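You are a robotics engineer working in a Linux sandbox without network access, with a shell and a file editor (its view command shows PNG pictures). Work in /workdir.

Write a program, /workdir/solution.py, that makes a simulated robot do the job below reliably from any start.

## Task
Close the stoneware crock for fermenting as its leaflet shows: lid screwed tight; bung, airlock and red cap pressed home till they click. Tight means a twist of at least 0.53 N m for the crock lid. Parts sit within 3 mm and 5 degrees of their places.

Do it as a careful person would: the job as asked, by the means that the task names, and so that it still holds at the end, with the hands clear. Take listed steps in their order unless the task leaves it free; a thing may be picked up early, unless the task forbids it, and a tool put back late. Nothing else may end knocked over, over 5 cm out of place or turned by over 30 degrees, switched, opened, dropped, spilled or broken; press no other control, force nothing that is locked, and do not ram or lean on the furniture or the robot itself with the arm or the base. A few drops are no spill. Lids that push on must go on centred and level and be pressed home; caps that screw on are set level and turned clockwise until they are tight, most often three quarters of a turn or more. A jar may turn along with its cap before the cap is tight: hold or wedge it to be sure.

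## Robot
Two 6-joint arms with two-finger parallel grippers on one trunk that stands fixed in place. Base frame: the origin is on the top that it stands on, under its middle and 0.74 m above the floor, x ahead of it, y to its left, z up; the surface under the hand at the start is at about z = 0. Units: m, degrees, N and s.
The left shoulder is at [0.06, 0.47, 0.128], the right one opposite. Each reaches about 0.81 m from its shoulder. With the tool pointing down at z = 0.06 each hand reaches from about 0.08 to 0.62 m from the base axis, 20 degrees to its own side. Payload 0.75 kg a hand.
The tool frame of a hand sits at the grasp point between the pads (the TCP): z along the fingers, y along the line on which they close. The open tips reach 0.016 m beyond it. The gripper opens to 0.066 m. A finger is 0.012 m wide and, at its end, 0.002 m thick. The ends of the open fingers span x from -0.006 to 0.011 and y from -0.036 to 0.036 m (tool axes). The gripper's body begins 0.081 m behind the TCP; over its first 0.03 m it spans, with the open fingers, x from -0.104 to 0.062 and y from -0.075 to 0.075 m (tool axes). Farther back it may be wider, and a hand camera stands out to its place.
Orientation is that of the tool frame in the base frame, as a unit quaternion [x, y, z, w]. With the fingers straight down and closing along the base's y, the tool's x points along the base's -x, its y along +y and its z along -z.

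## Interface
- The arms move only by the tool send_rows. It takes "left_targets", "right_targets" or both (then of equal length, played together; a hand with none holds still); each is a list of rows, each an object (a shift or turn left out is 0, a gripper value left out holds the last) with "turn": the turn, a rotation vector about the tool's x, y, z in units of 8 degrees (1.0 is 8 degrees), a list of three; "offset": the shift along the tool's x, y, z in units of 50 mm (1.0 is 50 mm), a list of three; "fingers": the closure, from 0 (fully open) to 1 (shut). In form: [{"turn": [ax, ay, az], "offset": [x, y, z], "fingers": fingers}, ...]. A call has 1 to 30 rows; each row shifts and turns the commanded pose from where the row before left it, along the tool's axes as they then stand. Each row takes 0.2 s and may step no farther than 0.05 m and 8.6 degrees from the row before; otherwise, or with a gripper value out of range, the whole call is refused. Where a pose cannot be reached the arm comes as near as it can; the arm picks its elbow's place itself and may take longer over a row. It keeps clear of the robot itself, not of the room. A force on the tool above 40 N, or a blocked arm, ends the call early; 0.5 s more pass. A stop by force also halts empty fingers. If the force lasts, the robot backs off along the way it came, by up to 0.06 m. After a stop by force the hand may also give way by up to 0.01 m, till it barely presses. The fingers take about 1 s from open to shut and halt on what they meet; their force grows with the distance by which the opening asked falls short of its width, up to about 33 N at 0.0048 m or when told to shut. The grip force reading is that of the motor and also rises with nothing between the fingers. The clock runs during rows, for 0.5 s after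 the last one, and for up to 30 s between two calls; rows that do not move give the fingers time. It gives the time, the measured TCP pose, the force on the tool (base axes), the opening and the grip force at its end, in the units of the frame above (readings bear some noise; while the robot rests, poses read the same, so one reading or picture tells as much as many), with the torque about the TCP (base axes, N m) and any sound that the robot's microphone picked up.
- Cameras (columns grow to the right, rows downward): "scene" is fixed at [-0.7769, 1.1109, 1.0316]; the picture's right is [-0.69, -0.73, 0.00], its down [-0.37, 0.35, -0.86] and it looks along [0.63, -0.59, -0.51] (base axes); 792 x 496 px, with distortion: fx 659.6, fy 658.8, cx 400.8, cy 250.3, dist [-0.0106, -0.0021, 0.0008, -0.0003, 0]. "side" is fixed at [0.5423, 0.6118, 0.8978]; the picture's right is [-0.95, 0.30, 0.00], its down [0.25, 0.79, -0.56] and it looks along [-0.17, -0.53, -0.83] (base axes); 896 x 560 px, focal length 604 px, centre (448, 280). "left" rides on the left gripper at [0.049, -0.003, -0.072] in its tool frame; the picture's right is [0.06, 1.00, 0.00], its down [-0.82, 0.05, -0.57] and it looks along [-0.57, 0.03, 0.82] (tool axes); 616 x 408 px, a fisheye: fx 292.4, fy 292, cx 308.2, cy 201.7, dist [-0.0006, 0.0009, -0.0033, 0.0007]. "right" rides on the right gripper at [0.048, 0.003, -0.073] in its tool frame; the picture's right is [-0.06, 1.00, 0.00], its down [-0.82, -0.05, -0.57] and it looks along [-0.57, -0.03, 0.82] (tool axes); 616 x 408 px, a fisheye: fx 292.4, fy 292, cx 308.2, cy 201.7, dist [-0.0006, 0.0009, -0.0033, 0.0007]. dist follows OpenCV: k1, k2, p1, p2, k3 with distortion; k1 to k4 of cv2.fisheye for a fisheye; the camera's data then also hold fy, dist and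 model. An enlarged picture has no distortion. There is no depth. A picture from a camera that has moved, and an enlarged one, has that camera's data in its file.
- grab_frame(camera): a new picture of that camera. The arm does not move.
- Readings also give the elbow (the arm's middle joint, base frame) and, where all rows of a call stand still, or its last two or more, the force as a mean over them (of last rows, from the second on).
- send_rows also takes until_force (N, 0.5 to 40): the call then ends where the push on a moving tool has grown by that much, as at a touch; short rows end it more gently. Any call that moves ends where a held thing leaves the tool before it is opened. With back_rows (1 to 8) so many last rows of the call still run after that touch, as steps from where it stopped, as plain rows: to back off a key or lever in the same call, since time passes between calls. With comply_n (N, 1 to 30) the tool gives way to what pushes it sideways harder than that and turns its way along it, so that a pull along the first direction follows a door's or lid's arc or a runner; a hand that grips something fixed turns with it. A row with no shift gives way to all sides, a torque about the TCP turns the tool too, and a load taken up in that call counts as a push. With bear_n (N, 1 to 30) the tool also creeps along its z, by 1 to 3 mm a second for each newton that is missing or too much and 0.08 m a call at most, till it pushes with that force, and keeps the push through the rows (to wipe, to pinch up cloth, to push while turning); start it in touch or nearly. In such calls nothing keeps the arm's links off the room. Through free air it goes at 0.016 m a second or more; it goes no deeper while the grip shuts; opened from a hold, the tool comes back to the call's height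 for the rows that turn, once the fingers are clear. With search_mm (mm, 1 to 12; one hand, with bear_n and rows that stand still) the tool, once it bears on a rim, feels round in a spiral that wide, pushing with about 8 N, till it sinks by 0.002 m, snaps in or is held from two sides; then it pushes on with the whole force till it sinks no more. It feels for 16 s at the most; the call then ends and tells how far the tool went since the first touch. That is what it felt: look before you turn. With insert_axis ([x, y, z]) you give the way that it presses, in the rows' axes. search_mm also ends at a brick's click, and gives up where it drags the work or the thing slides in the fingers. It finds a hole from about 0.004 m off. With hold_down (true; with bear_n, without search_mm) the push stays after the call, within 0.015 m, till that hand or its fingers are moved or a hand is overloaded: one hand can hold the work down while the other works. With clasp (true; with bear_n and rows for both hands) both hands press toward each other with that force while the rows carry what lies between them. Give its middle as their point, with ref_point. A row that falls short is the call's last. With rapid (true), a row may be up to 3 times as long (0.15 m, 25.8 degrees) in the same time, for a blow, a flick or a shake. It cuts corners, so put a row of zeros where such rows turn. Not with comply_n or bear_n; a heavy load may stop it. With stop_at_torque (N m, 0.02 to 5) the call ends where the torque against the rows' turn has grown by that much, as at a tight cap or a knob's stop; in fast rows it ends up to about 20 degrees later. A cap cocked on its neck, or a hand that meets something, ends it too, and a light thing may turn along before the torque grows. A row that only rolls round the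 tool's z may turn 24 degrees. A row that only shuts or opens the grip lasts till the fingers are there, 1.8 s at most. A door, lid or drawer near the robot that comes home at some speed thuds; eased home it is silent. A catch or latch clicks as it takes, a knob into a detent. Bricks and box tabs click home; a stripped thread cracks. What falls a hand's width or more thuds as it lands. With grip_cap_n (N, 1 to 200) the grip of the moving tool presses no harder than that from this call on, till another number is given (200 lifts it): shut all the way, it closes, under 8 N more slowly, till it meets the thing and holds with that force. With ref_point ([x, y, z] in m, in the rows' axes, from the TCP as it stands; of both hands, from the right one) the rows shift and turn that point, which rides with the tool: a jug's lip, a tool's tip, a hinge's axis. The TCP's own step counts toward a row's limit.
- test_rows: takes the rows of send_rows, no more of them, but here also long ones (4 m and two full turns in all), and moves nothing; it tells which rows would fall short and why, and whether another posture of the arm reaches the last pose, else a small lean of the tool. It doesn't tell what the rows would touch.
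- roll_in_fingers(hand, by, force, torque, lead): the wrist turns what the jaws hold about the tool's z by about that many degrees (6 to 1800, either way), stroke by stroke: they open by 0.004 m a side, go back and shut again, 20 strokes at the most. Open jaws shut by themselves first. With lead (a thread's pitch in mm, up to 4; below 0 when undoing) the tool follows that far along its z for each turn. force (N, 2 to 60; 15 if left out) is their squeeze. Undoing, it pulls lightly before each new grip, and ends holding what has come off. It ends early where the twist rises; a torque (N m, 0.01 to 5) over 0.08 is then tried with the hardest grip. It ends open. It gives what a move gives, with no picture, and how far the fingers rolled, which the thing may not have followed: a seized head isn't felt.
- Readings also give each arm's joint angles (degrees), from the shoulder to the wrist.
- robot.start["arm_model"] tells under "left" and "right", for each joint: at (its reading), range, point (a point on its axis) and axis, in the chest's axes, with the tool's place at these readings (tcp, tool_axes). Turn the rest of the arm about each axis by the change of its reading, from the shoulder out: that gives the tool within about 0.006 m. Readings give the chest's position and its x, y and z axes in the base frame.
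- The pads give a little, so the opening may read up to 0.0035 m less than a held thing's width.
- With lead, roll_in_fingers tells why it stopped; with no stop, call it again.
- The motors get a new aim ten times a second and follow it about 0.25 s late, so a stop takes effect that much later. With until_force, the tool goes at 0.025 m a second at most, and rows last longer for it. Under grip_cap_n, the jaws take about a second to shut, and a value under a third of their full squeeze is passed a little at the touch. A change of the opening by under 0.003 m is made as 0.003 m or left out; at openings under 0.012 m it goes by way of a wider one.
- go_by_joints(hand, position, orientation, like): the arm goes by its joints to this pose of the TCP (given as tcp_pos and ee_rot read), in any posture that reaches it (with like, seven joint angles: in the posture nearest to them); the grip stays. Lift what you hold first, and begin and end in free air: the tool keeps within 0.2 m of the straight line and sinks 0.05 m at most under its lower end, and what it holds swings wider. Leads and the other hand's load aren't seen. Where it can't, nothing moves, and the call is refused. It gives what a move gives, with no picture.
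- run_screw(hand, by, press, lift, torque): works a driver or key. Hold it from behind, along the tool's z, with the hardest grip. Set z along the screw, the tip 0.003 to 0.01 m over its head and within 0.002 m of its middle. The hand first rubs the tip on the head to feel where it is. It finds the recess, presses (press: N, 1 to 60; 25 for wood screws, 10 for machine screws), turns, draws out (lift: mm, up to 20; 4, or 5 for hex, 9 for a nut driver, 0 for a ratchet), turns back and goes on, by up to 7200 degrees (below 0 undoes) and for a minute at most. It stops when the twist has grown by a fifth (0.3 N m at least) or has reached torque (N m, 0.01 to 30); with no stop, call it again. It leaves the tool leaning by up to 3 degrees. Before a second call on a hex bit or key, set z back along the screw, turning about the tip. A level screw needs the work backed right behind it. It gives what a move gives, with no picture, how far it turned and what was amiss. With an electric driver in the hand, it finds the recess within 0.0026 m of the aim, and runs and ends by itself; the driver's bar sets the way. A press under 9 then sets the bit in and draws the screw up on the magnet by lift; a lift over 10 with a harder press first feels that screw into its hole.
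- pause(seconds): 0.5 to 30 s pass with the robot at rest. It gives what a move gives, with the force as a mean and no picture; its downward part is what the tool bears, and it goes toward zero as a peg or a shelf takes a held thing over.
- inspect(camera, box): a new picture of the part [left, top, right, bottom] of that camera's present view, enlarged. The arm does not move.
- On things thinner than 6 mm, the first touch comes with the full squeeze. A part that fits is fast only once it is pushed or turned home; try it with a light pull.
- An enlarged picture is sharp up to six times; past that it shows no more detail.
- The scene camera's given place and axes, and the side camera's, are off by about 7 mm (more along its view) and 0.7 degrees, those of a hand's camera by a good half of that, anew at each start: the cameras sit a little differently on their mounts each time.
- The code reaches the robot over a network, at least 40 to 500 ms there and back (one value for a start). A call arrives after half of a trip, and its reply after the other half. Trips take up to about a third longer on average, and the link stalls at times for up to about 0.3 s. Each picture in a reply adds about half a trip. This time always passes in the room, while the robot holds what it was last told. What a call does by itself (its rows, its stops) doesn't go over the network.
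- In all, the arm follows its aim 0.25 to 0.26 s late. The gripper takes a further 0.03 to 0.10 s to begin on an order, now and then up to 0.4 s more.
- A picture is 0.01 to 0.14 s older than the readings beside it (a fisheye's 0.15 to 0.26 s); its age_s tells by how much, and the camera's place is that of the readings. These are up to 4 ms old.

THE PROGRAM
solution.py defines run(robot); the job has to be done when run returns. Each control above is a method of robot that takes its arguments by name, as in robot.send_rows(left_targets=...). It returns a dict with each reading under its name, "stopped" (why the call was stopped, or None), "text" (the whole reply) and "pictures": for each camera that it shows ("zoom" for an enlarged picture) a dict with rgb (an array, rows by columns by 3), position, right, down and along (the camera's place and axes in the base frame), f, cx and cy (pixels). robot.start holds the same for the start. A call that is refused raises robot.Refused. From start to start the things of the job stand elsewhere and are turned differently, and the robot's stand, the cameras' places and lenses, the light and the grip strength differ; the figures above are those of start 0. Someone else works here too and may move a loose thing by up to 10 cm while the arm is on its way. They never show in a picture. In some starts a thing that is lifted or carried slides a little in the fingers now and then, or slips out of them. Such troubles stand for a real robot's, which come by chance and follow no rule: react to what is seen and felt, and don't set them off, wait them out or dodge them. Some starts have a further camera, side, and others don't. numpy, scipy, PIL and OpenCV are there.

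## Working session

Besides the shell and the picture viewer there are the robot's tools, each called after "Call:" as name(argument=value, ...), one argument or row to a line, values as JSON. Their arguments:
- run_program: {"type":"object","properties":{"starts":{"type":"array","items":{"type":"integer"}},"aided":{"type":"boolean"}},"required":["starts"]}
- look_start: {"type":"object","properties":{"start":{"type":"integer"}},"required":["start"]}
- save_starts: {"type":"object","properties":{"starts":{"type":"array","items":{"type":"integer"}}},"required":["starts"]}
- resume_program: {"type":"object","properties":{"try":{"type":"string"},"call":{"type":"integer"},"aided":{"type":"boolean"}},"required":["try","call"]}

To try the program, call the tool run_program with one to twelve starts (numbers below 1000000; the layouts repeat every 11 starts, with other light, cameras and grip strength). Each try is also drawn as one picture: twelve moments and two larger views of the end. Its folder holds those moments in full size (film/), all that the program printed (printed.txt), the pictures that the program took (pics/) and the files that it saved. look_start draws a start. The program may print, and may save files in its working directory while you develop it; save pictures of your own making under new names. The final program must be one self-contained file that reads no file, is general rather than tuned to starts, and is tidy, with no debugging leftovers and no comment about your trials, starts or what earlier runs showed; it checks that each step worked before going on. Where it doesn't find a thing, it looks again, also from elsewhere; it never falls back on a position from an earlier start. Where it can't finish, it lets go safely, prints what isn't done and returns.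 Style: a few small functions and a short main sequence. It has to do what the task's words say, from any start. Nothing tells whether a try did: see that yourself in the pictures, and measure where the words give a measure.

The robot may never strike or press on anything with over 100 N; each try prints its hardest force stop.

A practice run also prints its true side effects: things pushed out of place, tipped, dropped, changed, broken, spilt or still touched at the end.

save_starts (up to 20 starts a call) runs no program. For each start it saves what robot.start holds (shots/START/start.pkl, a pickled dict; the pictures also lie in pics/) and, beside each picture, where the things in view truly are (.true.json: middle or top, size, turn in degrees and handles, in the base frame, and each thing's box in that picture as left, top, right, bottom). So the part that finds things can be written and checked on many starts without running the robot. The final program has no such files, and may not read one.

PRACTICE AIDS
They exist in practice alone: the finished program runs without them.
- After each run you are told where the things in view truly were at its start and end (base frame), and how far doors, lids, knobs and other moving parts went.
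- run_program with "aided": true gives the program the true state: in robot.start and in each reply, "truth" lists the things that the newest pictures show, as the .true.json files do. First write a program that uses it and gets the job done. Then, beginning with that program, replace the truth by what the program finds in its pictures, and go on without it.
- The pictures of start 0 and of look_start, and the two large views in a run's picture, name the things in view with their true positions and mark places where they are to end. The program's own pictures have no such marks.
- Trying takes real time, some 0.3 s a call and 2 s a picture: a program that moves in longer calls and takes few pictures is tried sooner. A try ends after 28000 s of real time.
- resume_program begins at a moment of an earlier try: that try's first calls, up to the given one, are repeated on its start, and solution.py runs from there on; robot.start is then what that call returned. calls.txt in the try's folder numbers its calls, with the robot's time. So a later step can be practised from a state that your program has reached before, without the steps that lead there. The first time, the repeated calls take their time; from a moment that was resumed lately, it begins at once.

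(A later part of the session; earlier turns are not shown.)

```bash
cd /workdir; cat src/a_*.py src/b_*.py src/c_*.py
```

```text
"""Closes a fermenting crock: weight, seal, lid, bung, airlock, float and cap, in the leaflet's order.

Every part is a solid of revolution. Its outline is fitted in the hand cameras' pictures, and one
Kalman filter learns from these fits where the parts are and how far the arms are off their readings.
"""
from collections import namedtuple
from contextlib import suppress
from functools import partial
from itertools import product

import cv2
import numpy as np
from numpy.linalg import inv, norm, solve
from scipy.spatial.transform import Rotation

MM, DEG = 1e-3, np.pi / 180
RANDOM = np.random.default_rng(0)
OTHER = {'left': 'right', 'right': 'left'}
SIDE = {'left': 1, 'right': -1}
YAWS = np.arange(0, 360, 10) * DEG

# Profile: (radius, height) in mm, anticlockwise. Edges: the corners of it that show as circles.
# Colour: log red/green, log green and log blue/green against the table's, each with its leeway.
Shape = namedtuple('Shape', 'profile edges colour leeway')
SHAPES = {
    'crock': Shape([(0, 0), (56.4, 0), (66, 15), (73, 30), (77, 45), (79.2, 60), (80, 75), (79.2, 92), (77.5, 103),
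                    (73.2, 115), (67.5, 125), (59.6, 135), (54, 141), (54, 157), (42.5, 157), (42.5, 161.5),
                    (41, 161.5), (41, 100), (0, 100)], [7, 13, 16], (.42, -.9, -.45), (.25, .6, .5)),
    'weight': Shape([(0, 0), (37, 0), (37, 11), (35.3, 14), (10.9, 14), (10.9, 33), (0, 33)],
                    [1, 2], (-.17, -.1, -.06), (.06, .4, .06)),
    'seal': Shape([(44, 0), (53, 0), (53, 5.5), (44, 5.5), (44, 0)], [0, 1, 2, 3], (.86, -.8, -.36), (.25, .45, .2)),
    'lid': Shape([(0, 0), (59.8, 0), (59.8, 16), (58.3, 20), (19.8, 20), (19.8, 44), (11.7, 44), (10.5, 42.5),
                  (10.5, 20), (0, 20)], [1, 3, 5, 7], (.06, 0, .02), (.04, .4, .06)),
    'bung': Shape([(0, 0), (8.5, 0), (10, 4.9), (10, 13.6), (14.55, 13.6), (14.55, 25.3), (6.2, 25.3), (4.6, 23.3),
                   (4.6, 1), (0, 1)], [1, 4, 5], (.06, -1.3, .03), (.15, .55, .15)),
    'airlock': Shape([(0, 0), (3.1, 0), (4.3, 2.9), (4.3, 19.1), (17.3, 19.1), (17.3, 43), (17.3, 43.9), (17.3, 74),
                      (14.9, 74), (14.9, 22), (0, 22)], [1, 4, 5, 6, 7, 8], (-.02, 0, .055), (.05, .3, .035)),
    'float': Shape([(0, 28), (8.3, 28), (8.3, 0), (11.35, 0), (11.35, 30), (0, 30)],
                   [2, 3, 4], (-.3, -.4, .44), (.3, .6, .22)),
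    'cap': Shape([(0, 0), (20.8, 0), (20.8, 12), (0, 12)], [1, 2], (1.05, -1, -.05), (.4, .6, .2)),
}
PROFILE = {name: np.array(shape.profile) * MM for name, shape in SHAPES.items()}
SEE_THROUGH = 'airlock'
# How far a part's axis leans (degrees) as it is laid out, and in the other ways that it may come to rest.
LEANS = {**dict.fromkeys(SHAPES, (0,)), 'bung': (0, 67, 90, 180), 'airlock': (90,), 'float': (0, 90)}

# A finger in the tool frame, in mm, with y counted from its pad: cross-sections (z, x0, x1, y0, y1)
# that hold it, and the straight edges that a hand's own camera sees against the table.
FINGER = np.array([(15.3, -1.4, 8.3, 0, 1.6), (-14, -11.8, 14.2, 2.8, 14.4), (-45, -23, 28, 6, 32),
                   (-62, -28, 28, 8, 34)]) * MM
FINGER_EDGES = np.array([((8.3, 0, 15.25), (-1.4, -.1, 14.9)), ((-1.4, -.1, 14.9), (-11.8, 2.8, -14)),
                         ((8.3, 1.6, 15.25), (14.2, 14.4, -14))]) * MM


# ---------------------------------------------------------------- frames and arm kinematics

def pose(R=np.eye(3), p=(0, 0, 0)):
    R, p = np.asarray(R), np.asarray(p)
    T = np.zeros(np.broadcast_shapes(R.shape[:-2], p.shape[:-1]) + (4, 4))
    T[..., :3, :3], T[..., :3, 3], T[..., 3, 3] = R, p, 1
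    return T


def shift(x=0., y=0., z=0.):
    return pose(p=np.stack(np.broadcast_arrays(x, y, z), -1))


def spin(axis, angle):
    T, i, j = shift(0. * np.asarray(angle)), (axis + 1) % 3, (axis + 2) % 3
    T[..., i, i] = T[..., j, j] = np.cos(angle)
    T[..., j, i], T[..., i, j] = np.sin(angle), -np.sin(angle)
    return T


def up(height, T):
    return shift(z=height) @ T


def step(v):
    """The transform for a shift and a rotation vector."""
    return pose(Rotation.from_rotvec(v[..., 3:]).as_matrix(), v[..., :3])


def between(A, B):
    """The step that leads from A to B, in A's axes."""
    D = inv(A) @ B
    return np.concatenate([D[..., :3, 3], Rotation.from_matrix(D[..., :3, :3]).as_rotvec()], -1)


def carry(T, X):
    return X @ np.swapaxes(T[..., :3, :3], -1, -2) + T[..., None, :3, 3]


def lean_of(T):
    return np.arccos(np.clip(T[2, 2], -1, 1))


def best(options, least=-np.inf):
    """The option of most worth, or None if none is worth more than the least."""
    return max((option for option in options if option.worth > least), key=lambda option: option.worth, default=None)


def unit(v):
    return v / (norm(v, axis=-1, keepdims=True) + 1e-12)


UPPER_ARM, FOREARM, WRIST, ELBOW_SET = .3059, .3, .1997, 11.3 * DEG
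JOINT_RANGE = np.array([(-150, -60, 33, -168, 17, -168), (150, 66, 165, 168, 120, 168)]) * DEG


def shoulder(hand):
    return shift(.06, .47 * SIDE[hand], .128)


def links(hand, q):
    """The frames of elbow and tool for joint angles q (swing, lean, bend, roll, pitch, twist)."""
    q = np.moveaxis(q, -1, 0)
    upper = shoulder(hand) @ spin(2, q[0]) @ spin(1, q[1] + ELBOW_SET)
    elbow = upper @ shift(z=UPPER_ARM) @ spin(1, q[2] - ELBOW_SET)
    return elbow, elbow @ shift(z=FOREARM) @ spin(2, q[3]) @ spin(1, q[4]) @ spin(2, q[5]) @ shift(z=WRIST)


def joints(hand, T):
    """The joint angles for tool pose T; out of reach the elbow comes out straight."""
    w = (T @ shift(z=-WRIST) - shoulder(hand))[..., :3, 3]
    far = norm(w, axis=-1)
    bend = np.arccos(np.clip((far ** 2 - UPPER_ARM ** 2 - FOREARM ** 2) / (2 * UPPER_ARM * FOREARM), -1, 1))
    lean = np.arccos(w[..., 2] / far) - np.arctan2(FOREARM * np.sin(bend), UPPER_ARM + FOREARM * np.cos(bend))
    swing = np.arctan2(w[..., 1], w[..., 0])
    W = spin(1, -lean - bend) @ spin(2, -swing) @ T
    return np.stack([swing, lean - ELBOW_SET, bend + ELBOW_SET, np.arctan2(W[..., 1, 2], W[..., 0, 2]),
                     np.arccos(np.clip(W[..., 2, 2], -1, 1)), np.arctan2(W[..., 2, 1], -W[..., 2, 0])], -1)


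def joint_room(q):
    return np.minimum(q - JOINT_RANGE[0], JOINT_RANGE[1] - q).min(-1)


def pointing(yaw, tilt):
    """The tool pointing down, its camera on the side opposite to yaw, then tilted towards yaw."""
    return spin(2, yaw) @ spin(1, np.pi - tilt)


# ---------------------------------------------------------------- what is known

def spread(mm, degrees):
    return np.r_[np.broadcast_to(mm, 3) * MM, np.broadcast_to(degrees, 3) * DEG]


ARM_ERRORS = {'joints': np.array([1.2, .6, .6, 3, 1.5, 2]) * DEG, 'base': spread(4, .4),
              'flex': spread(1, .25), 'mount': spread(3.5, .4)}


class Belief:
    """Kalman filter over blocks of six unknowns: the errors of each arm and the pose of each part."""

    def __init__(self, start):
        names = [(hand, error) for hand in SIDE for error in ARM_ERRORS] + list(SHAPES)
        self.block = {name: slice(6 * i, 6 * i + 6) for i, name in enumerate(names)}
        self.x, self.P = np.zeros(6 * len(names)), np.zeros((6 * len(names),) * 2)
        self.reading, self.opening, self.parent, self.anchor = {}, {}, {}, {}
        self.read(start)
        self.mount = {hand: inv(self.reading[hand]) @ camera_pose(start['pictures'][hand]) for hand in SIDE}
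        self.flexed_at = {hand: joints(hand, self.reading[hand]) for hand in SIDE}
        for hand in SIDE:
            for error, sigma in ARM_ERRORS.items():
                self.doubt((hand, error), sigma)

    def read(self, reply):
        for hand in SIDE:
            if hand + '_tcp_pos' in reply:
                turn = Rotation.from_quat(reply[hand + '_ee_rot']).as_matrix()
                self.reading[hand] = pose(turn, reply[hand + '_tcp_pos'])
                self.opening[hand] = reply[hand + '_opening']

    def doubt(self, name, sigma, keep=1.):
        b = self.block[name]
        self.x[b] *= keep
        self.P[b] *= keep
        self.P[:, b] *= keep
        self.P[b, b] += np.diag(sigma ** 2)

    def age(self, hand):
        """What the arm bends by is forgotten as its posture changes."""
        q = joints(hand, self.reading[hand])
        keep = .98 * np.exp(-(norm(q - self.flexed_at[hand]) / (30 * DEG)) ** 2)
        self.doubt((hand, 'flex'), ARM_ERRORS['flex'] * np.sqrt(1 - keep ** 2), keep)
        self.flexed_at[hand] = q

    def put(self, name, T, parent, sigma):
        """From now on the part at T rides with parent: a hand, the crock or None for the table."""
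        self.parent[name], self.anchor[name] = parent, inv(self.frame(parent)) @ T
        self.doubt(name, sigma, keep=0.)

    def frame(self, name, x=None):
        x = self.x if x is None else x
        if name is None:
            return np.eye(4)
        if name in SHAPES:
            return self.frame(self.parent[name], x) @ self.anchor[name] @ step(x[self.block[name]])
        offsets, base, flex = (x[self.block[name, error]] for error in ('joints', 'base', 'flex'))
        q = joints(name, self.reading[name])
        read, true = links(name, np.array([q, q + offsets]))[1]
        return shoulder(name) @ step(base) @ inv(shoulder(name)) @ true @ inv(read) @ self.reading[name] @ step(flex)

    def camera(self, hand, x=None):
        x = self.x if x is None else x
        return self.frame(hand, x) @ self.mount[hand] @ step(x[self.block[hand, 'mount']])

    def blocks_under(self, name):
        if name in SHAPES:
            return [name] + self.blocks_under(self.parent[name])
        return [(name, error) for error in ARM_ERRORS] if name else []

    def seen_from(self, hand, name):
        """The pose of a part or hand in a camera's frame, and its Jacobian by the unknowns."""
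        M, J = inv(self.camera(hand)) @ self.frame(name), np.zeros((6, len(self.x)))
        for block in set(self.blocks_under(hand) + self.blocks_under(name)):
            for i in np.arange(len(self.x))[self.block[block]]:
                x = self.x + 1e-5 * (np.arange(len(self.x)) == i)
                J[:, i] = between(M, inv(self.camera(hand, x)) @ self.frame(name, x)) / 1e-5
        return M, J

    def learn(self, J, H, g, floor):
        """Takes in a fit with information H and gradient g, trusting it no further than floor."""
        gain = self.P @ J.T @ inv(np.eye(6) + H @ (J @ self.P @ J.T + floor))
        self.x += gain @ g
        self.P -= gain @ H @ J @ self.P
        self.P = (self.P + self.P.T) / 2


# ---------------------------------------------------------------- pictures

Fit = namedtuple('Fit', 'step H g share count')
Find = namedtuple('Find', 'worth pose fit')


def camera_pose(picture):
    axes = np.array([picture['right'], picture['down'], picture['along']]).T
    return pose(Rotation.from_matrix(axes).as_matrix(), picture['position'])


class View:
    """One picture of a hand's camera, fisheye or enlarged."""

    def __init__(self, hand, picture):
        self.hand, self.picture, self.rgb = hand, picture, picture['rgb'].astype(np.float32)
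        self.tone = cv2.GaussianBlur(np.sqrt(self.rgb + 2), (0, 0), .8)
        gx, gy = (cv2.Sobel(self.tone, cv2.CV_32F, *d) / 8 for d in ((1, 0), (0, 1)))
        grain = np.dstack([(gx * gx - gy * gy).sum(2), (2 * gx * gy).sum(2)])
        strength = norm(grain, axis=2, keepdims=True)
        self.noise = max(.025, float(np.sqrt(np.median(strength))))
        self.grain = grain / (strength + (3 * self.noise) ** 2)
        self.free = np.zeros(self.rgb.shape[:2], np.uint8)
        self.free[3:-3, 3:-3] = 1
        if picture.get('model') == 'fisheye':
            v, u = np.indices(self.free.shape)
            self.free[np.hypot(u - picture['cx'], v - picture['cy']) > picture['f']] = 0

    def project(self, X):
        p, r = self.picture, np.hypot(X[..., 0], X[..., 1]) + 1e-12
        if p.get('model') == 'fisheye':
            angle = np.arctan2(r, X[..., 2])
            scale = angle * np.polyval([*p['dist'][::-1], 1], np.minimum(angle, 1.3) ** 2) / r
        else:
            scale = 1 / np.maximum(X[..., 2], 1e-3)
        return X[..., :2] * scale[..., None] * [p['f'], p.get('fy', p['f'])] + [p['cx'], p['cy']]

    def trace(self, M, X, tangent):
        """The pixels of outline points and the outline's normals there."""
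        uv = self.project(carry(M, X))
        return uv, unit(self.project(carry(M, X + 1e-4 * tangent)) - uv)[..., ::-1] * [1, -1]

    def cover(self, X):
        """Leaves out what lies behind the hull of these points."""
        if X[:, 2].max() > 0:
            uv = self.project(X[X[:, 2] > 0]).clip(-3000, 3000)
            hull = cv2.convexHull(np.round(uv).astype(np.int32))
            cv2.fillConvexPoly(self.free, hull, 0)
            cv2.polylines(self.free, [hull], True, 0, 5)


def lookup(image, uv):
    u, v = np.round(np.moveaxis(uv, -1, 0)).astype(int)
    return image[v.clip(0, image.shape[0] - 1), u.clip(0, image.shape[1] - 1)]


def outline(name, M, gap):
    """For poses M in a camera's frame: points on the part's outline, their tangents and normals, and which face it."""
    profile, M = PROFILE[name], M[..., None, :, :]
    run = np.diff(profile, axis=0)
    out = unit(run[:, ::-1] * [1, -1])
    eye = -np.einsum('...ij,...i->...j', M[..., :3, :3], M[..., :3, 3])
    away, bearing = np.hypot(eye[..., 0], eye[..., 1]) + 1e-9, np.arctan2(eye[..., 1], eye[..., 0])
    pieces = []

    def add(r, z, angle, along, normal, shown):
        r, z, c, s, shown = np.broadcast_arrays(r, z, np.cos(bearing + angle), np.sin(bearing + angle), shown)
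        pieces.append((np.stack([r * c, r * s, z], -1),
                       np.stack([along[0] * c - along[2] * s, along[0] * s + along[2] * c, along[1] + 0 * c], -1),
                       np.stack([normal[0] * c, normal[0] * s, normal[1] + 0 * c], -1), shown[..., None]))

    for i in SHAPES[name].edges:
        r, z = profile[i]
        angle = np.linspace(0, 2 * np.pi, max(8, int(2 * np.pi * r / gap)), endpoint=False)
        facing = [n[0] * (away * np.cos(angle) - r) + n[1] * (eye[..., 2] - z) > 0 for n in (out[i - 1], out[i])]
        add(r, z, angle, (0, 0, 1), out[i - 1] + out[i], facing[0] | facing[1])
    for (r, z), (dr, dz), normal in zip(profile, run, out):
        if dz > gap / 3:
            count = int(np.ceil(np.hypot(dr, dz) / gap))
            u, grazing = (np.arange(count) + .5) / count, (r + dr * (eye[..., 2] - z) / dz) / away
            for side in (1, -1):
                add(r + u * dr, z + u * dz, side * np.arccos(grazing.clip(-1, 1)), unit(np.array([dr, dz, 0])),
                    normal, abs(grazing) < 1)
    X, tangent, normal, shown = (np.concatenate(column, -2) for column in zip(*pieces))
    return X, tangent, normal, shown[..., 0]


def hides(name, M, X):
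    """Which points X of the camera's frame lie behind the part at M."""
    X, eye = carry(inv(M), X), inv(M)[:3, 3]
    ray, hit = eye - X, np.zeros(len(X), bool)
    for (r0, z0), (r1, z1) in zip(PROFILE[name], PROFILE[name][1:]):
        if z0 == z1:
            t = (z0 - X[:, 2]) / (ray[:, 2] + 1e-12)
            r = norm(X[:, :2] + t[:, None] * ray[:, :2], axis=1)
            hit |= (t > 0) & (t < 1) & ((r - r0) * (r - r1) <= 0)
            continue
        slope = (r1 - r0) / (z1 - z0)
        cone = lambda p, lead: np.c_[p[:, :2], 1j * (lead + slope * p[:, 2])]
        at, by = cone(X, r0 - slope * z0), cone(ray, 0)
        a, b, c = ((u * v).sum(1).real for u, v in ((by, by), (at, by), (at, at)))
        for side in (1, -1):
            t = (side * np.sqrt(np.maximum(b * b - a * c, 0)) - b) / (a + 1e-15)
            z = X[:, 2] + t * ray[:, 2]
            hit |= (b * b > a * c) & (t > 0) & (t < 1) & ((z - z0) * (z - z1) <= 0)
    return hit


def likeness(view, M, X, tangent, shown, blur):
    """How well the picture's edges run along an outline, for each of the poses M."""
    uv, n = view.trace(M, X, tangent)
    grain = lookup(cv2.GaussianBlur(view.grain * view.free[..., None], (0, 0), blur), uv)
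    along = grain[..., 0] * (n[..., 0] ** 2 - n[..., 1] ** 2) + grain[..., 1] * 2 * n[..., 0] * n[..., 1]
    return (along * shown).sum(-1) / np.maximum(shown.sum(-1), 1)


def scatter(S, count):
    return RANDOM.multivariate_normal(np.zeros(6), S, count, check_valid='ignore')


def rough_fit(view, M, S, X, tangent):
    """The step from M, within the covariance S, that lays the outline best on the picture's edges."""
    few = RANDOM.permutation(len(X))[:70]
    X, tangent = X[few], tangent[few]
    uv, size = view.project(carry(M, X)), 1.5
    blur = np.sqrt(np.mean((view.project(carry(M @ step(scatter(S, 50)), X)) - uv) ** 2))
    best, weight = np.zeros((1, 6)), inv(S + 1e-10 * np.eye(6))
    while blur * size > 1:
        tries = np.r_[best, best[RANDOM.integers(len(best), size=1200)] + size * scatter(S, 1200)]
        score = likeness(view, M @ step(tries), X, tangent, np.ones(len(X)), np.clip(blur * size / 8, .7, 5))
        score *= np.exp(-np.einsum('ni,ij,nj->n', tries, weight, tries) / 150)
        best, size = tries[np.argsort(-score)[:20]], size / 2.5
    return best[0]


def nearest_edges(view, uv, n, reach):
    """How far along its normal each point has an edge, and how clear that edge is (0 to 1)."""
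    s = np.arange(-reach - 1.5, reach + 1.6, .5)
    strips = [((uv + k * n[:, ::-1] * [1, -1])[:, None] + s[:, None] * n[:, None]).astype(np.float32)
              for k in (-1.5, 0, 1.5)]
    tone = np.mean([cv2.remap(view.tone, strip, None, cv2.INTER_LINEAR) for strip in strips], 0)
    slope = norm(tone[:, 2:] - tone[:, :-2], axis=2)
    before, at, after, s = slope[:, :-2], slope[:, 1:-1], slope[:, 2:], s[2:-2]
    peak = at * ((at >= before) & (at >= after))
    j = np.arange(len(uv)), (np.sqrt(peak) * np.exp(-(s / reach) ** 2)).argmax(1)
    fine = np.clip((before[j] - after[j]) / (before[j] - 2 * at[j] + after[j] - 1e-9), -1, 1) / 4
    return s[j[1]] + fine, peak[j] ** 2 / (peak[j] ** 2 + (3 * view.noise) ** 2)


def fine_fit(view, M, S, delta, points):
    """Refines the step from M on the edges. Gives it with its information, gradient and share of matched points."""
    for reach in (4, 3, 2, 2, 1.5, 1.5):
        X, tangent = points(M @ step(delta))
        if len(X) < 12:
            return Fit(delta, np.zeros((6, 6)), np.zeros(6), 0., 0)
        uv, n = view.trace(M @ step(delta), X, tangent)
        off, clear = nearest_edges(view, uv, n, reach)
        A = ((view.project(carry(M @ step(delta + 1e-5 * np.eye(6)), X)) - uv) * n).sum(-1).T / 1e-5
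        wanted = off + A @ delta
        for _ in range(4):
            weight = clear / (1 + ((wanted - A @ delta) / (reach / 3)) ** 2)
            H, g = A.T @ (A * weight[:, None]), A.T @ (wanted * weight)
            delta = S @ solve(np.eye(6) + H @ S, g)
    return Fit(delta, H, g, np.mean(clear * (abs(wanted - A @ delta) < 1)), len(X))


def finger_corners(opening, side):
    return np.array([[(x, side * (y + opening / 2), z) for x in (x0, x1) for y in (y0, y1)]
                     for z, x0, x1, y0, y1 in FINGER])


def cover_fingers(belief, view):
    for hand in SIDE:
        M = inv(belief.camera(view.hand)) @ belief.frame(hand)
        for side in (1, -1):
            corners = finger_corners(belief.opening[hand], side)
            rims = np.linspace(corners, corners[:, [1, 3, 0, 2]], 4, axis=1)
            slices = np.concatenate([np.linspace(a, b, 3) for a, b in zip(rims, rims[1:])]).reshape(-1, 16, 3)
            for a, b in zip(slices, slices[1:]):
                view.cover(carry(M, np.r_[a, b]))


def fit_mount(belief, view):
    """Learns from the open fingers in a hand's own picture how its camera sits."""
    a, b = FINGER_EDGES[:, 0], FINGER_EDGES[:, 1]
    X = np.linspace(a, b, 18)[2:-2].reshape(-1, 3) + [0, belief.opening[view.hand] / 2, 0]
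    X, tangent = (np.r_[v, v * [1, -1, 1]] for v in (X, np.tile(unit(b - a), (14, 1))))
    M, J = belief.seen_from(view.hand, view.hand)
    S = J @ belief.P @ J.T
    fit = fine_fit(view, M, S, rough_fit(view, M, S, X, tangent), lambda _: (X, tangent))
    if fit.share > .6:
        belief.learn(J, fit.H, fit.g, np.diag(spread(.15, .05) ** 2))


def visible_outline(belief, view, name, M):
    size = PROFILE[name].max()
    X, tangent, normal, shown = outline(name, M, np.clip(5 * norm(M[:3, 3]) / view.picture['f'], size / 60, size / 8))
    skin = carry(M, X + .3 * MM * normal)
    shown &= lookup(view.free, view.project(skin)) > 0
    for other in {name, *belief.parent}:
        if (other == name or other != SEE_THROUGH) and shown.any():
            at = M if other == name else inv(belief.camera(view.hand)) @ belief.frame(other)
            shown[shown] = ~hides(other, at, skin[shown])
    return X[shown], tangent[shown]


def match(belief, view, name, M, S):
    """Fits a part's outline within S of the pose M, as fine_fit does; None if too little of it is in sight."""
    X, tangent = visible_outline(belief, view, name, M)
    if len(X) >= 20:
        return fine_fit(view, M, S, rough_fit(view, M, S, X, tangent), partial(visible_outline, belief, view, name))


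def fit_part(belief, view, name):
    """Fits a part near where it is believed to be. True if it is there, False if not, None if that is unclear."""
    if len(visible_outline(belief, view, name, inv(belief.camera(view.hand)) @ belief.frame(name))[0]) < 20:
        return None
    M, J = belief.seen_from(view.hand, name)
    fit = match(belief, view, name, M, J @ belief.P @ J.T)
    if fit.share > .5:
        learn_fit(belief, view, name, fit)
        return True
    return None if fit.share > .33 else False


def learn_fit(belief, view, name, fit):
    """Takes in a fit, allowing for the errors of the part's shape and of the picture."""
    M, J = belief.seen_from(view.hand, name)
    sight, size, pixel = unit(inv(M)[:3, 3]), PROFILE[name].max(), norm(M[:3, 3]) / view.picture['f']
    floor = np.diag(np.r_[[(.1 * MM + .2 * pixel) ** 2] * 3, [((.15 * MM + .3 * pixel) / size) ** 2] * 3])
    floor[:3, :3] += np.outer(sight, sight) * (norm(M[:3, 3]) * (.05 * MM + .2 * pixel) / size) ** 2
    belief.learn(J, fit.H / 2, fit.g / 2, floor)


TABLE = np.mgrid[.03:.64:.004, -.56:.5:.004, 0:1].reshape(3, -1).T


def skin_points(name, share=1.):
    """Points on the part's surface, or drawn in to that share of its size."""
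    middle = PROFILE[name].mean(0)
    r, z = (middle + share * (PROFILE[name] - middle)).T
    return carry(spin(2, np.arange(8) * np.pi / 4), np.c_[r, 0 * r, z]).reshape(-1, 3)


def resting_poses(name, lean):
    """The poses in which a part rests with that lean and its middle over the origin. The seal lies on a rack."""
    T = spin(1, lean * DEG) @ shift(z=-PROFILE[name][:, 1].max() / 2)
    T = up(12 * MM * (name == 'seal') - carry(T, skin_points(name))[:, 2].min(), T)
    return spin(2, np.arange(0, 360, 15 if lean % 180 else 360) * DEG) @ T


def colour_map(view, table, colour, leeway):
    """How near each pixel comes to a colour (0 to 1), given pixels of which most show the bare table."""
    hue = np.log(cv2.GaussianBlur(view.rgb, (0, 0), 1.2) + 6)
    hue -= hue[..., 1:2] * [1, 0, 1]
    hue -= np.median(lookup(hue, table), 0)
    return view.free / (1 + (((hue - colour) / leeway) ** 2).sum(-1) ** 2 / 4)


def search(belief, view, name, lean):
    """Looks for a part on all of the table in view, by colour and outline. Gives the likeliest places."""
    eye, rests, size = inv(belief.camera(view.hand)), resting_poses(name, lean), PROFILE[name].max()
    uv = view.project(carry(eye, TABLE))
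    in_view = (lookup(view.free, uv) > 0) & (norm(carry(eye, TABLE), axis=1) < .6)
    if in_view.sum() < 50:
        return []
    spots, uv, inside = pose(p=TABLE[in_view]), uv[in_view], RANDOM.permutation(skin_points(name, .75))[:48]
    like = colour_map(view, uv, SHAPES[name].colour, SHAPES[name].leeway)
    colour = lambda M: lookup(like, view.project(carry(M, inside))).mean(-1)
    scale = view.picture['f'] / np.median(norm((eye @ spots)[:, :3, 3], axis=1))
    busy = lookup(cv2.GaussianBlur(norm(view.grain, axis=2) * view.free, (0, 0), 14 * MM * scale), uv)
    spots = spots[np.argsort(-colour(eye @ spots @ rests[0]) * busy)[:max(300, 2000 // len(rests))]]
    M = (eye @ spots[:, None] @ rests).reshape(-1, 4, 4)
    X, tangent, _, shown = outline(name, M, size / 10)
    score, finds = colour(M) ** 2 * likeness(view, M, X, tangent, shown, max(1.5, 1.8 * MM * scale)), []
    for _ in range(5):
        best = M[score.argmax()]
        score[(norm(M[:, :3, 3] - best[:3, 3], axis=1) < 12 * MM) & (M[:, :3, 2] @ best[:3, 2] > .9)] = -1
        fit = match(belief, view, name, best, np.diag(spread(4, (4, 4, 0)) ** 2))
        if fit:
            finds.append(Find(fit.share * colour(best @ step(fit.step)), inv(eye) @ best, fit))
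    return finds
```

```bash
cd /workdir; cat src/d_*.py src/e_*.py src/f_*.py
```

```text
# ---------------------------------------------------------------- keeping clear

# Balls (x, y, z, radius in mm) that hold the hand's body, its camera and the wrist, in the tool frame.
BODY = np.array([(0, 48, -98, 28), (0, -48, -98, 28), (0, 0, -120, 40), (-45, 0, -115, 25), (-85, 0, -112, 34),
                 (46, 0, -86, 20), (0, 0, -165, 38), (0, 0, -200, 42)]) * MM
FINGER_BALLS = np.array([(3, 1, 11, 4), (2, 4, 0, 8), (1, 8, -14, 13), (2, 18, -45, 24)]) * MM


def arm_balls(hand, q, opening):
    """Centres and radii of balls round the fingers, the hand and the forearm."""
    elbow, tool = links(hand, q)
    finger = FINGER_BALLS + [0, opening / 2, 0, 0]
    balls = np.r_[finger, finger * [1, -1, 1, 1], BODY]
    forearm = np.linspace((0, 0, 0), (0, 0, .24), 5)
    return np.concatenate([carry(tool, balls[:, :3]), carry(elbow, forearm)], -2), np.r_[balls[:, 3], [.04] * 5]


def distance_to(name, T, X):
    """How far the points X are from the surface of a part at T."""
    X, corner, run = carry(inv(T), X), PROFILE[name][:-1], np.diff(PROFILE[name], axis=0)
    off = np.stack([np.hypot(X[..., 0], X[..., 1]), X[..., 2]], -1)[..., None, :] - corner
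    along = ((off * run).sum(-1) / (run * run).sum(-1)).clip(0, 1)
    return norm(off - along[..., None] * run, axis=-1).min(-1)


def clearance(belief, hand, q, opening, touching=()):
    """The least distance of the arm, and of what it carries, from everything else, for each posture q."""
    X, r = arm_balls(hand, q, opening)
    tips = 2 * len(FINGER_BALLS)
    gaps = [norm(X[:, :tips + len(BODY)] - shoulder(hand)[:3, 3], axis=-1) - r[:tips + len(BODY)] - .07]
    for name, parent in belief.parent.items():
        if parent == hand and name not in touching:
            held = carry(inv(belief.frame(hand)) @ belief.frame(name), skin_points(name))
            X, r = np.concatenate([X, carry(links(hand, q)[1], held)], -2), np.r_[r, np.zeros(len(held))]
    other, other_r = arm_balls(OTHER[hand], joints(OTHER[hand], belief.frame(OTHER[hand])), .066)
    solid = slice(tips if touching else 0, None)
    x, y, z = np.moveaxis(X, -1, 0)
    leaflet = np.maximum(.51 * z - .86 * (x - .48), .02 - y)
    gaps += [(np.minimum(z, leaflet) - r)[:, solid], np.hypot(x, y) - r - .045, .66 - x - r,
             (norm(X[..., None, :] - other, axis=-1) - other_r).min(-1) - r - .01]
    for name, parent in belief.parent.items():
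        if parent != hand:
            gaps.append((distance_to(name, belief.frame(name), X) - r)[:, solid if name in touching else slice(None)])
    return np.concatenate(gaps, -1).min(-1)


def ease(belief, hand, T, opening, touching=()):
    """How comfortable each of the tool poses T is: 1 at best, below 0 where it can't be taken."""
    q = joints(hand, T.reshape(-1, 4, 4))
    worth = np.minimum(joint_room(q) / (20 * DEG), 1)
    can = worth > 0
    if can.any():
        worth[can] = np.minimum(worth[can], clearance(belief, hand, q[can], opening, touching) / .025)
    return worth.reshape(T.shape[:-2])


def joint_path(stops):
    """Postures through the stops, near enough to each other to be rows."""
    legs = [np.linspace(a, b, 2 + int(norm((b - a) * [1.4, 1.4, 1.2, .8, .9, .8]) / (5 * DEG)))[1:]
            for a, b in zip(stops, stops[1:])]
    return np.concatenate([stops[:1], *legs])


def route(belief, hand, goal):
    """A clear way to the goal in joint angles, straight or through one or two stops; None if there is none."""
    start, end = joints(hand, belief.frame(hand)), joints(hand, goal)
    gap = lambda q: clearance(belief, hand, q, belief.opening[hand])
    ends, ways = gap(np.array([start, end])), []
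    for attempt in range(300 if ends[1] > -.01 else 0):
        share = np.sort(RANDOM.random((min(attempt, 1 + attempt % 2), 1)), 0)
        lift = RANDOM.normal([0, -10, 0, 0, 0, 0], [12, 12, 15, 8, 15, 8], (len(share), 6)) * DEG * (1 + attempt / 100)
        q = joint_path(np.array([start, *(start + share * (end - start) + lift).clip(*JOINT_RANGE), end]))
        run = np.r_[0, np.cumsum(norm(np.diff(q, axis=0), axis=1))]
        wanted = np.minimum(.035, np.minimum(ends[0] + .02 * run, ends[1] + .02 * (run[-1] - run)) - .004)
        if (gap(q) > wanted).all():
            ways.append(q)
            if attempt == 0 or len(ways) == 4:
                break
    return min(ways, key=len) if ways else None


# ---------------------------------------------------------------- moving and looking

class Trouble(Exception):
    """A step that went wrong and may be tried again."""


OPEN = .066
PLAY = np.array([.1, .75, .28, .1, .18, .15]) * DEG     # how far a joint's aim leads before it follows
STIFFNESS = np.array([100, 160, 300, 70, 70, 15])       # N m per radian that it leads beyond that
TIP = shift(3 * MM, 0, 13 * MM)
FINE, ROUGH = spread((.7, .7, 2), (.7, .7, 3)), spread((2, 2, 3), (1.5, 1.5, 3))


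class Cell:
    """The robot together with what is known about it and its work."""

    def __init__(self, robot):
        self.robot, self.belief, self.felt = robot, Belief(robot.start), robot.start
        self.frame, self.moved, self.grip, self.snaps, self.pops = self.belief.frame, False, None, 0, 0
        self.homes, self.handled = {}, set()
        self.slack, self.strain = ({hand: np.zeros(6) for hand in SIDE} for _ in range(2))

    def call(self, control, **arguments):
        try:
            reply = getattr(self.robot, control)(**arguments)
        except self.robot.Refused as refusal:
            raise Trouble(f'{control} was refused: {refusal}')
        self.belief.read(reply)
        self.felt, self.moved = {**self.felt, **reply}, control == 'send_rows'
        heard = str(reply.get('heard'))
        self.snaps, self.pops = self.snaps + heard.count('snap'), self.pops + heard.count('pop')
        return reply

    def send(self, hand, rows, **options):
        """Plays the rows. True if they ended at the torque asked for; any other stop is trouble."""
        for first in range(0, len(rows), 30):
            stopped = self.call('send_rows', **{hand + '_targets': rows[first:first + 30]}, **options)['stopped']
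            if stopped:
                self.strain[hand] = np.zeros(6)
                if 'torque grew' in stopped:
                    return True
                raise Trouble(stopped)
        return False

    def follow(self, hand, moves, pace, **options):
        """Moves the joints' aims by one move after the other, and by at most pace in a row."""
        aims = [joints(hand, self.belief.reading[hand]) + self.slack[hand] + self.strain[hand]]
        for move in moves:
            v = between(*links(hand, np.array([aims[-1], aims[-1] + move]))[1])
            count = 1 + int(max(abs(move).max() / pace, norm(v[:3]) / .046, norm(v[3:]) / (8 * DEG)))
            aims += list(np.linspace(aims[-1], aims[-1] + move, count + 1)[1:])
        path = links(hand, np.array(aims))[1]
        rows = [{'offset': list(v[:3] / .05), 'turn': list(v[3:] / (8 * DEG))} for v in between(path[:-1], path[1:])]
        return self.send(hand, rows + [{}], **options)

    def play(self, hand, postures, pace):
        """Goes through the postures, from the present one on, taking up each joint's slack where it turns back."""
        moves, slack = np.diff(postures, axis=0), self.slack[hand]
        for move in moves:
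            slack, before = np.where(abs(move) > 1e-6, np.sign(move) * PLAY, slack), slack
            move += slack - before
        self.follow(hand, moves, pace)
        self.slack[hand] = slack

    def push(self, hand, path, force, pace=.6 * DEG, **options):
        """Follows the tool poses in touch with the work, and bears down harder by force without tilting the tool."""
        q = joints(hand, np.array([self.frame(hand), *path]))
        moves = np.diff(q, axis=0) - force * self.levers(hand, q[-1])[:, 2] / STIFFNESS / len(path)
        stopped = self.follow(hand, moves, pace, **options)
        if not stopped:
            self.strain[hand] += q[0] + moves.sum(0) - joints(hand, self.frame(hand))
        return stopped

    def relax(self, hand):
        """Takes most of the load off the work. What is left keeps it down and keeps it from being turned back."""
        if self.strain[hand].any():
            self.follow(hand, [-self.strain[hand] * [.85, .85, .85, .85, .85, 0]], .6 * DEG)
            self.strain[hand] = np.zeros(6)

    def held(self, hand):
        return next((name for name, parent in self.belief.parent.items() if parent == hand), None)

    def miss(self, hand, T, goal):
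        """The shift and turn in base axes from tool pose T to the goal, at the held part or else at the fingertips."""
        point = inv(self.frame(hand)) @ self.frame(self.held(hand)) if self.held(hand) else TIP
        v, R = between(T @ point, goal @ point), (T @ point)[:3, :3]
        return np.concatenate([v[..., :3] @ R.T, v[..., 3:] @ R.T], -1)

    def levers(self, hand, q):
        """That shift and turn for a radian of each joint."""
        return self.miss(hand, links(hand, q)[1], links(hand, q + 1e-6 * np.eye(6))[1]) / 1e-6

    def near(self, hand, goal, allowed):
        return abs(self.miss(hand, self.frame(hand), goal) / allowed).max() < 1

    def glide(self, hand, goal, allowed=FINE):
        """One short move towards the goal. Joints whose sticking would do more harm than good stay as they are."""
        q = joints(hand, self.frame(hand))
        wanted, J, choices = joints(hand, goal) - q, (self.levers(hand, q) / allowed).T, []
        for used in np.array(list(np.ndindex((2,) * 6)))[1:]:
            move = np.linalg.lstsq(J * used, J @ wanted, rcond=1e-9)[0] * used
            unsure = used * (.06 * DEG + .03 * abs(move) + .1 * abs(np.sign(move) * PLAY - self.slack[hand]))
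            choices.append((np.hypot(norm(J @ (move - wanted)), norm(J * unsure)), move))
        move = min(choices, key=lambda choice: choice[0])[1]
        self.play(hand, [q, q + move], 2 * DEG)

    def touches(self, hand):
        """Whether the hand bears on something with more than its joints' friction can feign."""
        feigned = abs(inv(self.levers(hand, joints(hand, self.frame(hand))))[2]) @ (PLAY * STIFFNESS)
        return self.felt[hand + '_wrist_force'][2] > np.clip(feigned, 9, 14)

    def settle(self, hand, goal, allowed=FINE, tries=6):
        """Repeats short moves until the soft arm really rests at the goal, but not against something in the way."""
        strain = np.zeros(3)
        for _ in range(tries):
            if self.near(hand, goal, allowed) or self.touches(hand) or norm(strain) > 14 * MM:
                break
            self.glide(hand, goal, allowed)
            strain += self.miss(hand, self.frame(hand), goal)[:3]

    def lift(self, hand, height):
        goal = up(height, self.frame(hand))
        self.glide(hand, goal)
        if not self.near(hand, goal, spread(12, 10)):
            self.glide(hand, goal)

    def travel(self, hand, goal):
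        if not self.near(hand, goal, spread(10, 4)):
            postures = route(self.belief, hand, goal)
            if postures is None:
                raise Trouble(f'no clear way for the {hand} hand')
            self.play(hand, postures, 8 * DEG)
            self.settle(hand, goal, spread(10, 4), 2)

    def fingers(self, hand, opening):
        if abs(self.belief.opening[hand] - min(opening, OPEN)) > 2 * MM:
            self.send(hand, [{'fingers': float(np.clip(1 - opening / OPEN, 0, 1))}, {}])

    def view(self, hand, around=None):
        """A new picture of the hand's camera, enlarged round the given points if there are any."""
        if self.moved:
            self.call('pause', seconds=.5)
        if around is None:
            picture = self.call('grab_frame', camera=hand)['pictures'][hand]
        else:
            wide = self.robot.start['pictures'][hand]
            uv = View(hand, wide).project(carry(inv(self.belief.camera(hand)), around))
            half = np.clip(.6 * np.ptp(uv, axis=0).max() + 8, 52, 180)
            middle = ((uv.min(0) + uv.max(0)) / 2).clip(half, np.array(wide['rgb'].shape[1::-1]) - half)
            box = [int(v) for v in np.r_[middle - half, middle + half]]
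            picture = self.call('inspect', camera=hand, box=box)['pictures']['zoom']
        self.belief.age(hand), self.belief.age(OTHER[hand])
        view = View(hand, picture)
        cover_fingers(self.belief, view)
        return view

    def look(self, hand, around=None):
        """Fits every known part in a new picture. Tells for each whether it was there, as fit_part does."""
        view = self.view(hand, around)
        return {name: fit_part(self.belief, view, name) for name in self.belief.parent}

    def skin(self, name, share=1.):
        return carry(self.frame(name), skin_points(name, share))


def rest(cell, *hands):
    for hand in hands:
        cell.travel(hand, shift(.2, .36 * SIDE[hand], .3) @ pointing(-40 * DEG * SIDE[hand], 0))


def watch(cell, hand, target, distance, tilts, across=None):
    """Brings the hand's camera to that distance from a point, if possible looking across the given direction."""
    yaw, tilt = (a.ravel() for a in np.meshgrid(YAWS, np.array(tilts) * DEG))
    T = shift(*target) @ pointing(yaw, tilt) @ shift(z=-distance) @ spin(1, 14 * DEG) @ shift(-.049, 0, .072)
    worth = ease(cell.belief, hand, T, OPEN)
    if worth.max() < .2:
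        raise Trouble(f'the {hand} camera finds no place to look from')
    worth += -.15 * norm(joints(hand, T)[:, [3, 5]], axis=1) - 9 * (worth < .2) + .1 * RANDOM.random(len(T))
    if across is not None:
        worth -= .4 * abs(T[:, :3, 1] @ across)
    cell.fingers(hand, OPEN)
    cell.travel(hand, T[worth.argmax()])


# ---------------------------------------------------------------- finding the parts

LOOKOUTS = [(.3, .03), (.15, .12), (.46, .16), (.3, .32), (.48, .36), (.14, .3), (.5, 0)]


def sliding(T, mm, degrees):
    """The spread of a part at T that may have slid and turned on what it rests on."""
    upward = abs(T[2, :3])
    return spread(mm * np.sqrt(1.001 - upward ** 2), degrees * upward * [1, 1, 0])


def pick_out(cell, view, name, least):
    """The likeliest find. A part that a hand has been at may have fallen: it lies as explains most edges."""
    leans = LEANS[name] if name in cell.handled else LEANS[name][:1]
    finds = [find for lean in leans for find in search(cell.belief, view, name, lean) if find.worth > least]
    if len(leans) > 1:
        finds = [find._replace(worth=find.worth * find.fit.count * (find.fit.share - .5)) for find in finds]
    return best(finds)


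def spot(cell, view, name):
    """Searches a picture for a part, and takes the place for true if an enlarged picture bears it out."""
    found = pick_out(cell, view, name, .28)
    if found:
        view = cell.view(view.hand, carry(found.pose, skin_points(name, 1.5)))
        found = pick_out(cell, view, name, .4)
    if found:
        level = spread(8 if name == 'seal' else .5, np.array([1, 1, 0]) * (3 if name in cell.handled else .3))
        cell.belief.put(name, found.pose, None, sliding(found.pose, 40, 15) + level)
        learn_fit(cell.belief, view, name, found.fit)
        cell.homes.setdefault(name, shift(*cell.skin(name).mean(0)[:2]))
    return bool(found)


def scan(cell, hand, target, distance, tilts, wanted):
    """Looks at a place on the table for the wanted parts. Gives those that are still missing."""
    try:
        watch(cell, hand, (*target, 0), distance, tilts)
    except Trouble:
        return wanted
    view = cell.view(hand)
    for name in cell.belief.parent:
        fit_part(cell.belief, view, name)
    return [name for name in wanted if not spot(cell, view, name)]


def survey(cell, wanted, at_least=0):
    """Looks over the table from above, then from aslant, until the wanted parts are found."""
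    for tilts in ((10, 20, 30), (35, 45)):
        for first, last in ((0, 4), (4, None)):
            for hand in SIDE:
                for count, (x, y) in enumerate(LOOKOUTS[first:last]):
                    if wanted or count < at_least:
                        wanted = scan(cell, hand, (x, y * SIDE[hand]), .37, tilts, wanted)
                rest(cell, hand)
            if not wanted:
                return
    raise Trouble('not found: ' + ', '.join(wanted))


def find(cell, name):
    """Looks closely for a part where it was last, and if it has gone, everywhere else on the table."""
    missing = [name]
    if name in cell.belief.parent:
        place = cell.skin(name).mean(0)[:2]
        hand = 'left' if place[1] > 0 else 'right'
        del cell.belief.parent[name]
        missing = scan(cell, hand, place, .25, (10, 20, 30), missing)
        rest(cell, hand)
    survey(cell, missing)


def get_bearings(cell, attempt):
    for hand in SIDE:
        if not attempt:
            fit_mount(cell.belief, View(hand, cell.robot.start['pictures'][hand]))
    rest(cell, *SIDE)
    survey(cell, [name for name in SHAPES if name not in cell.belief.parent], at_least=3)
```

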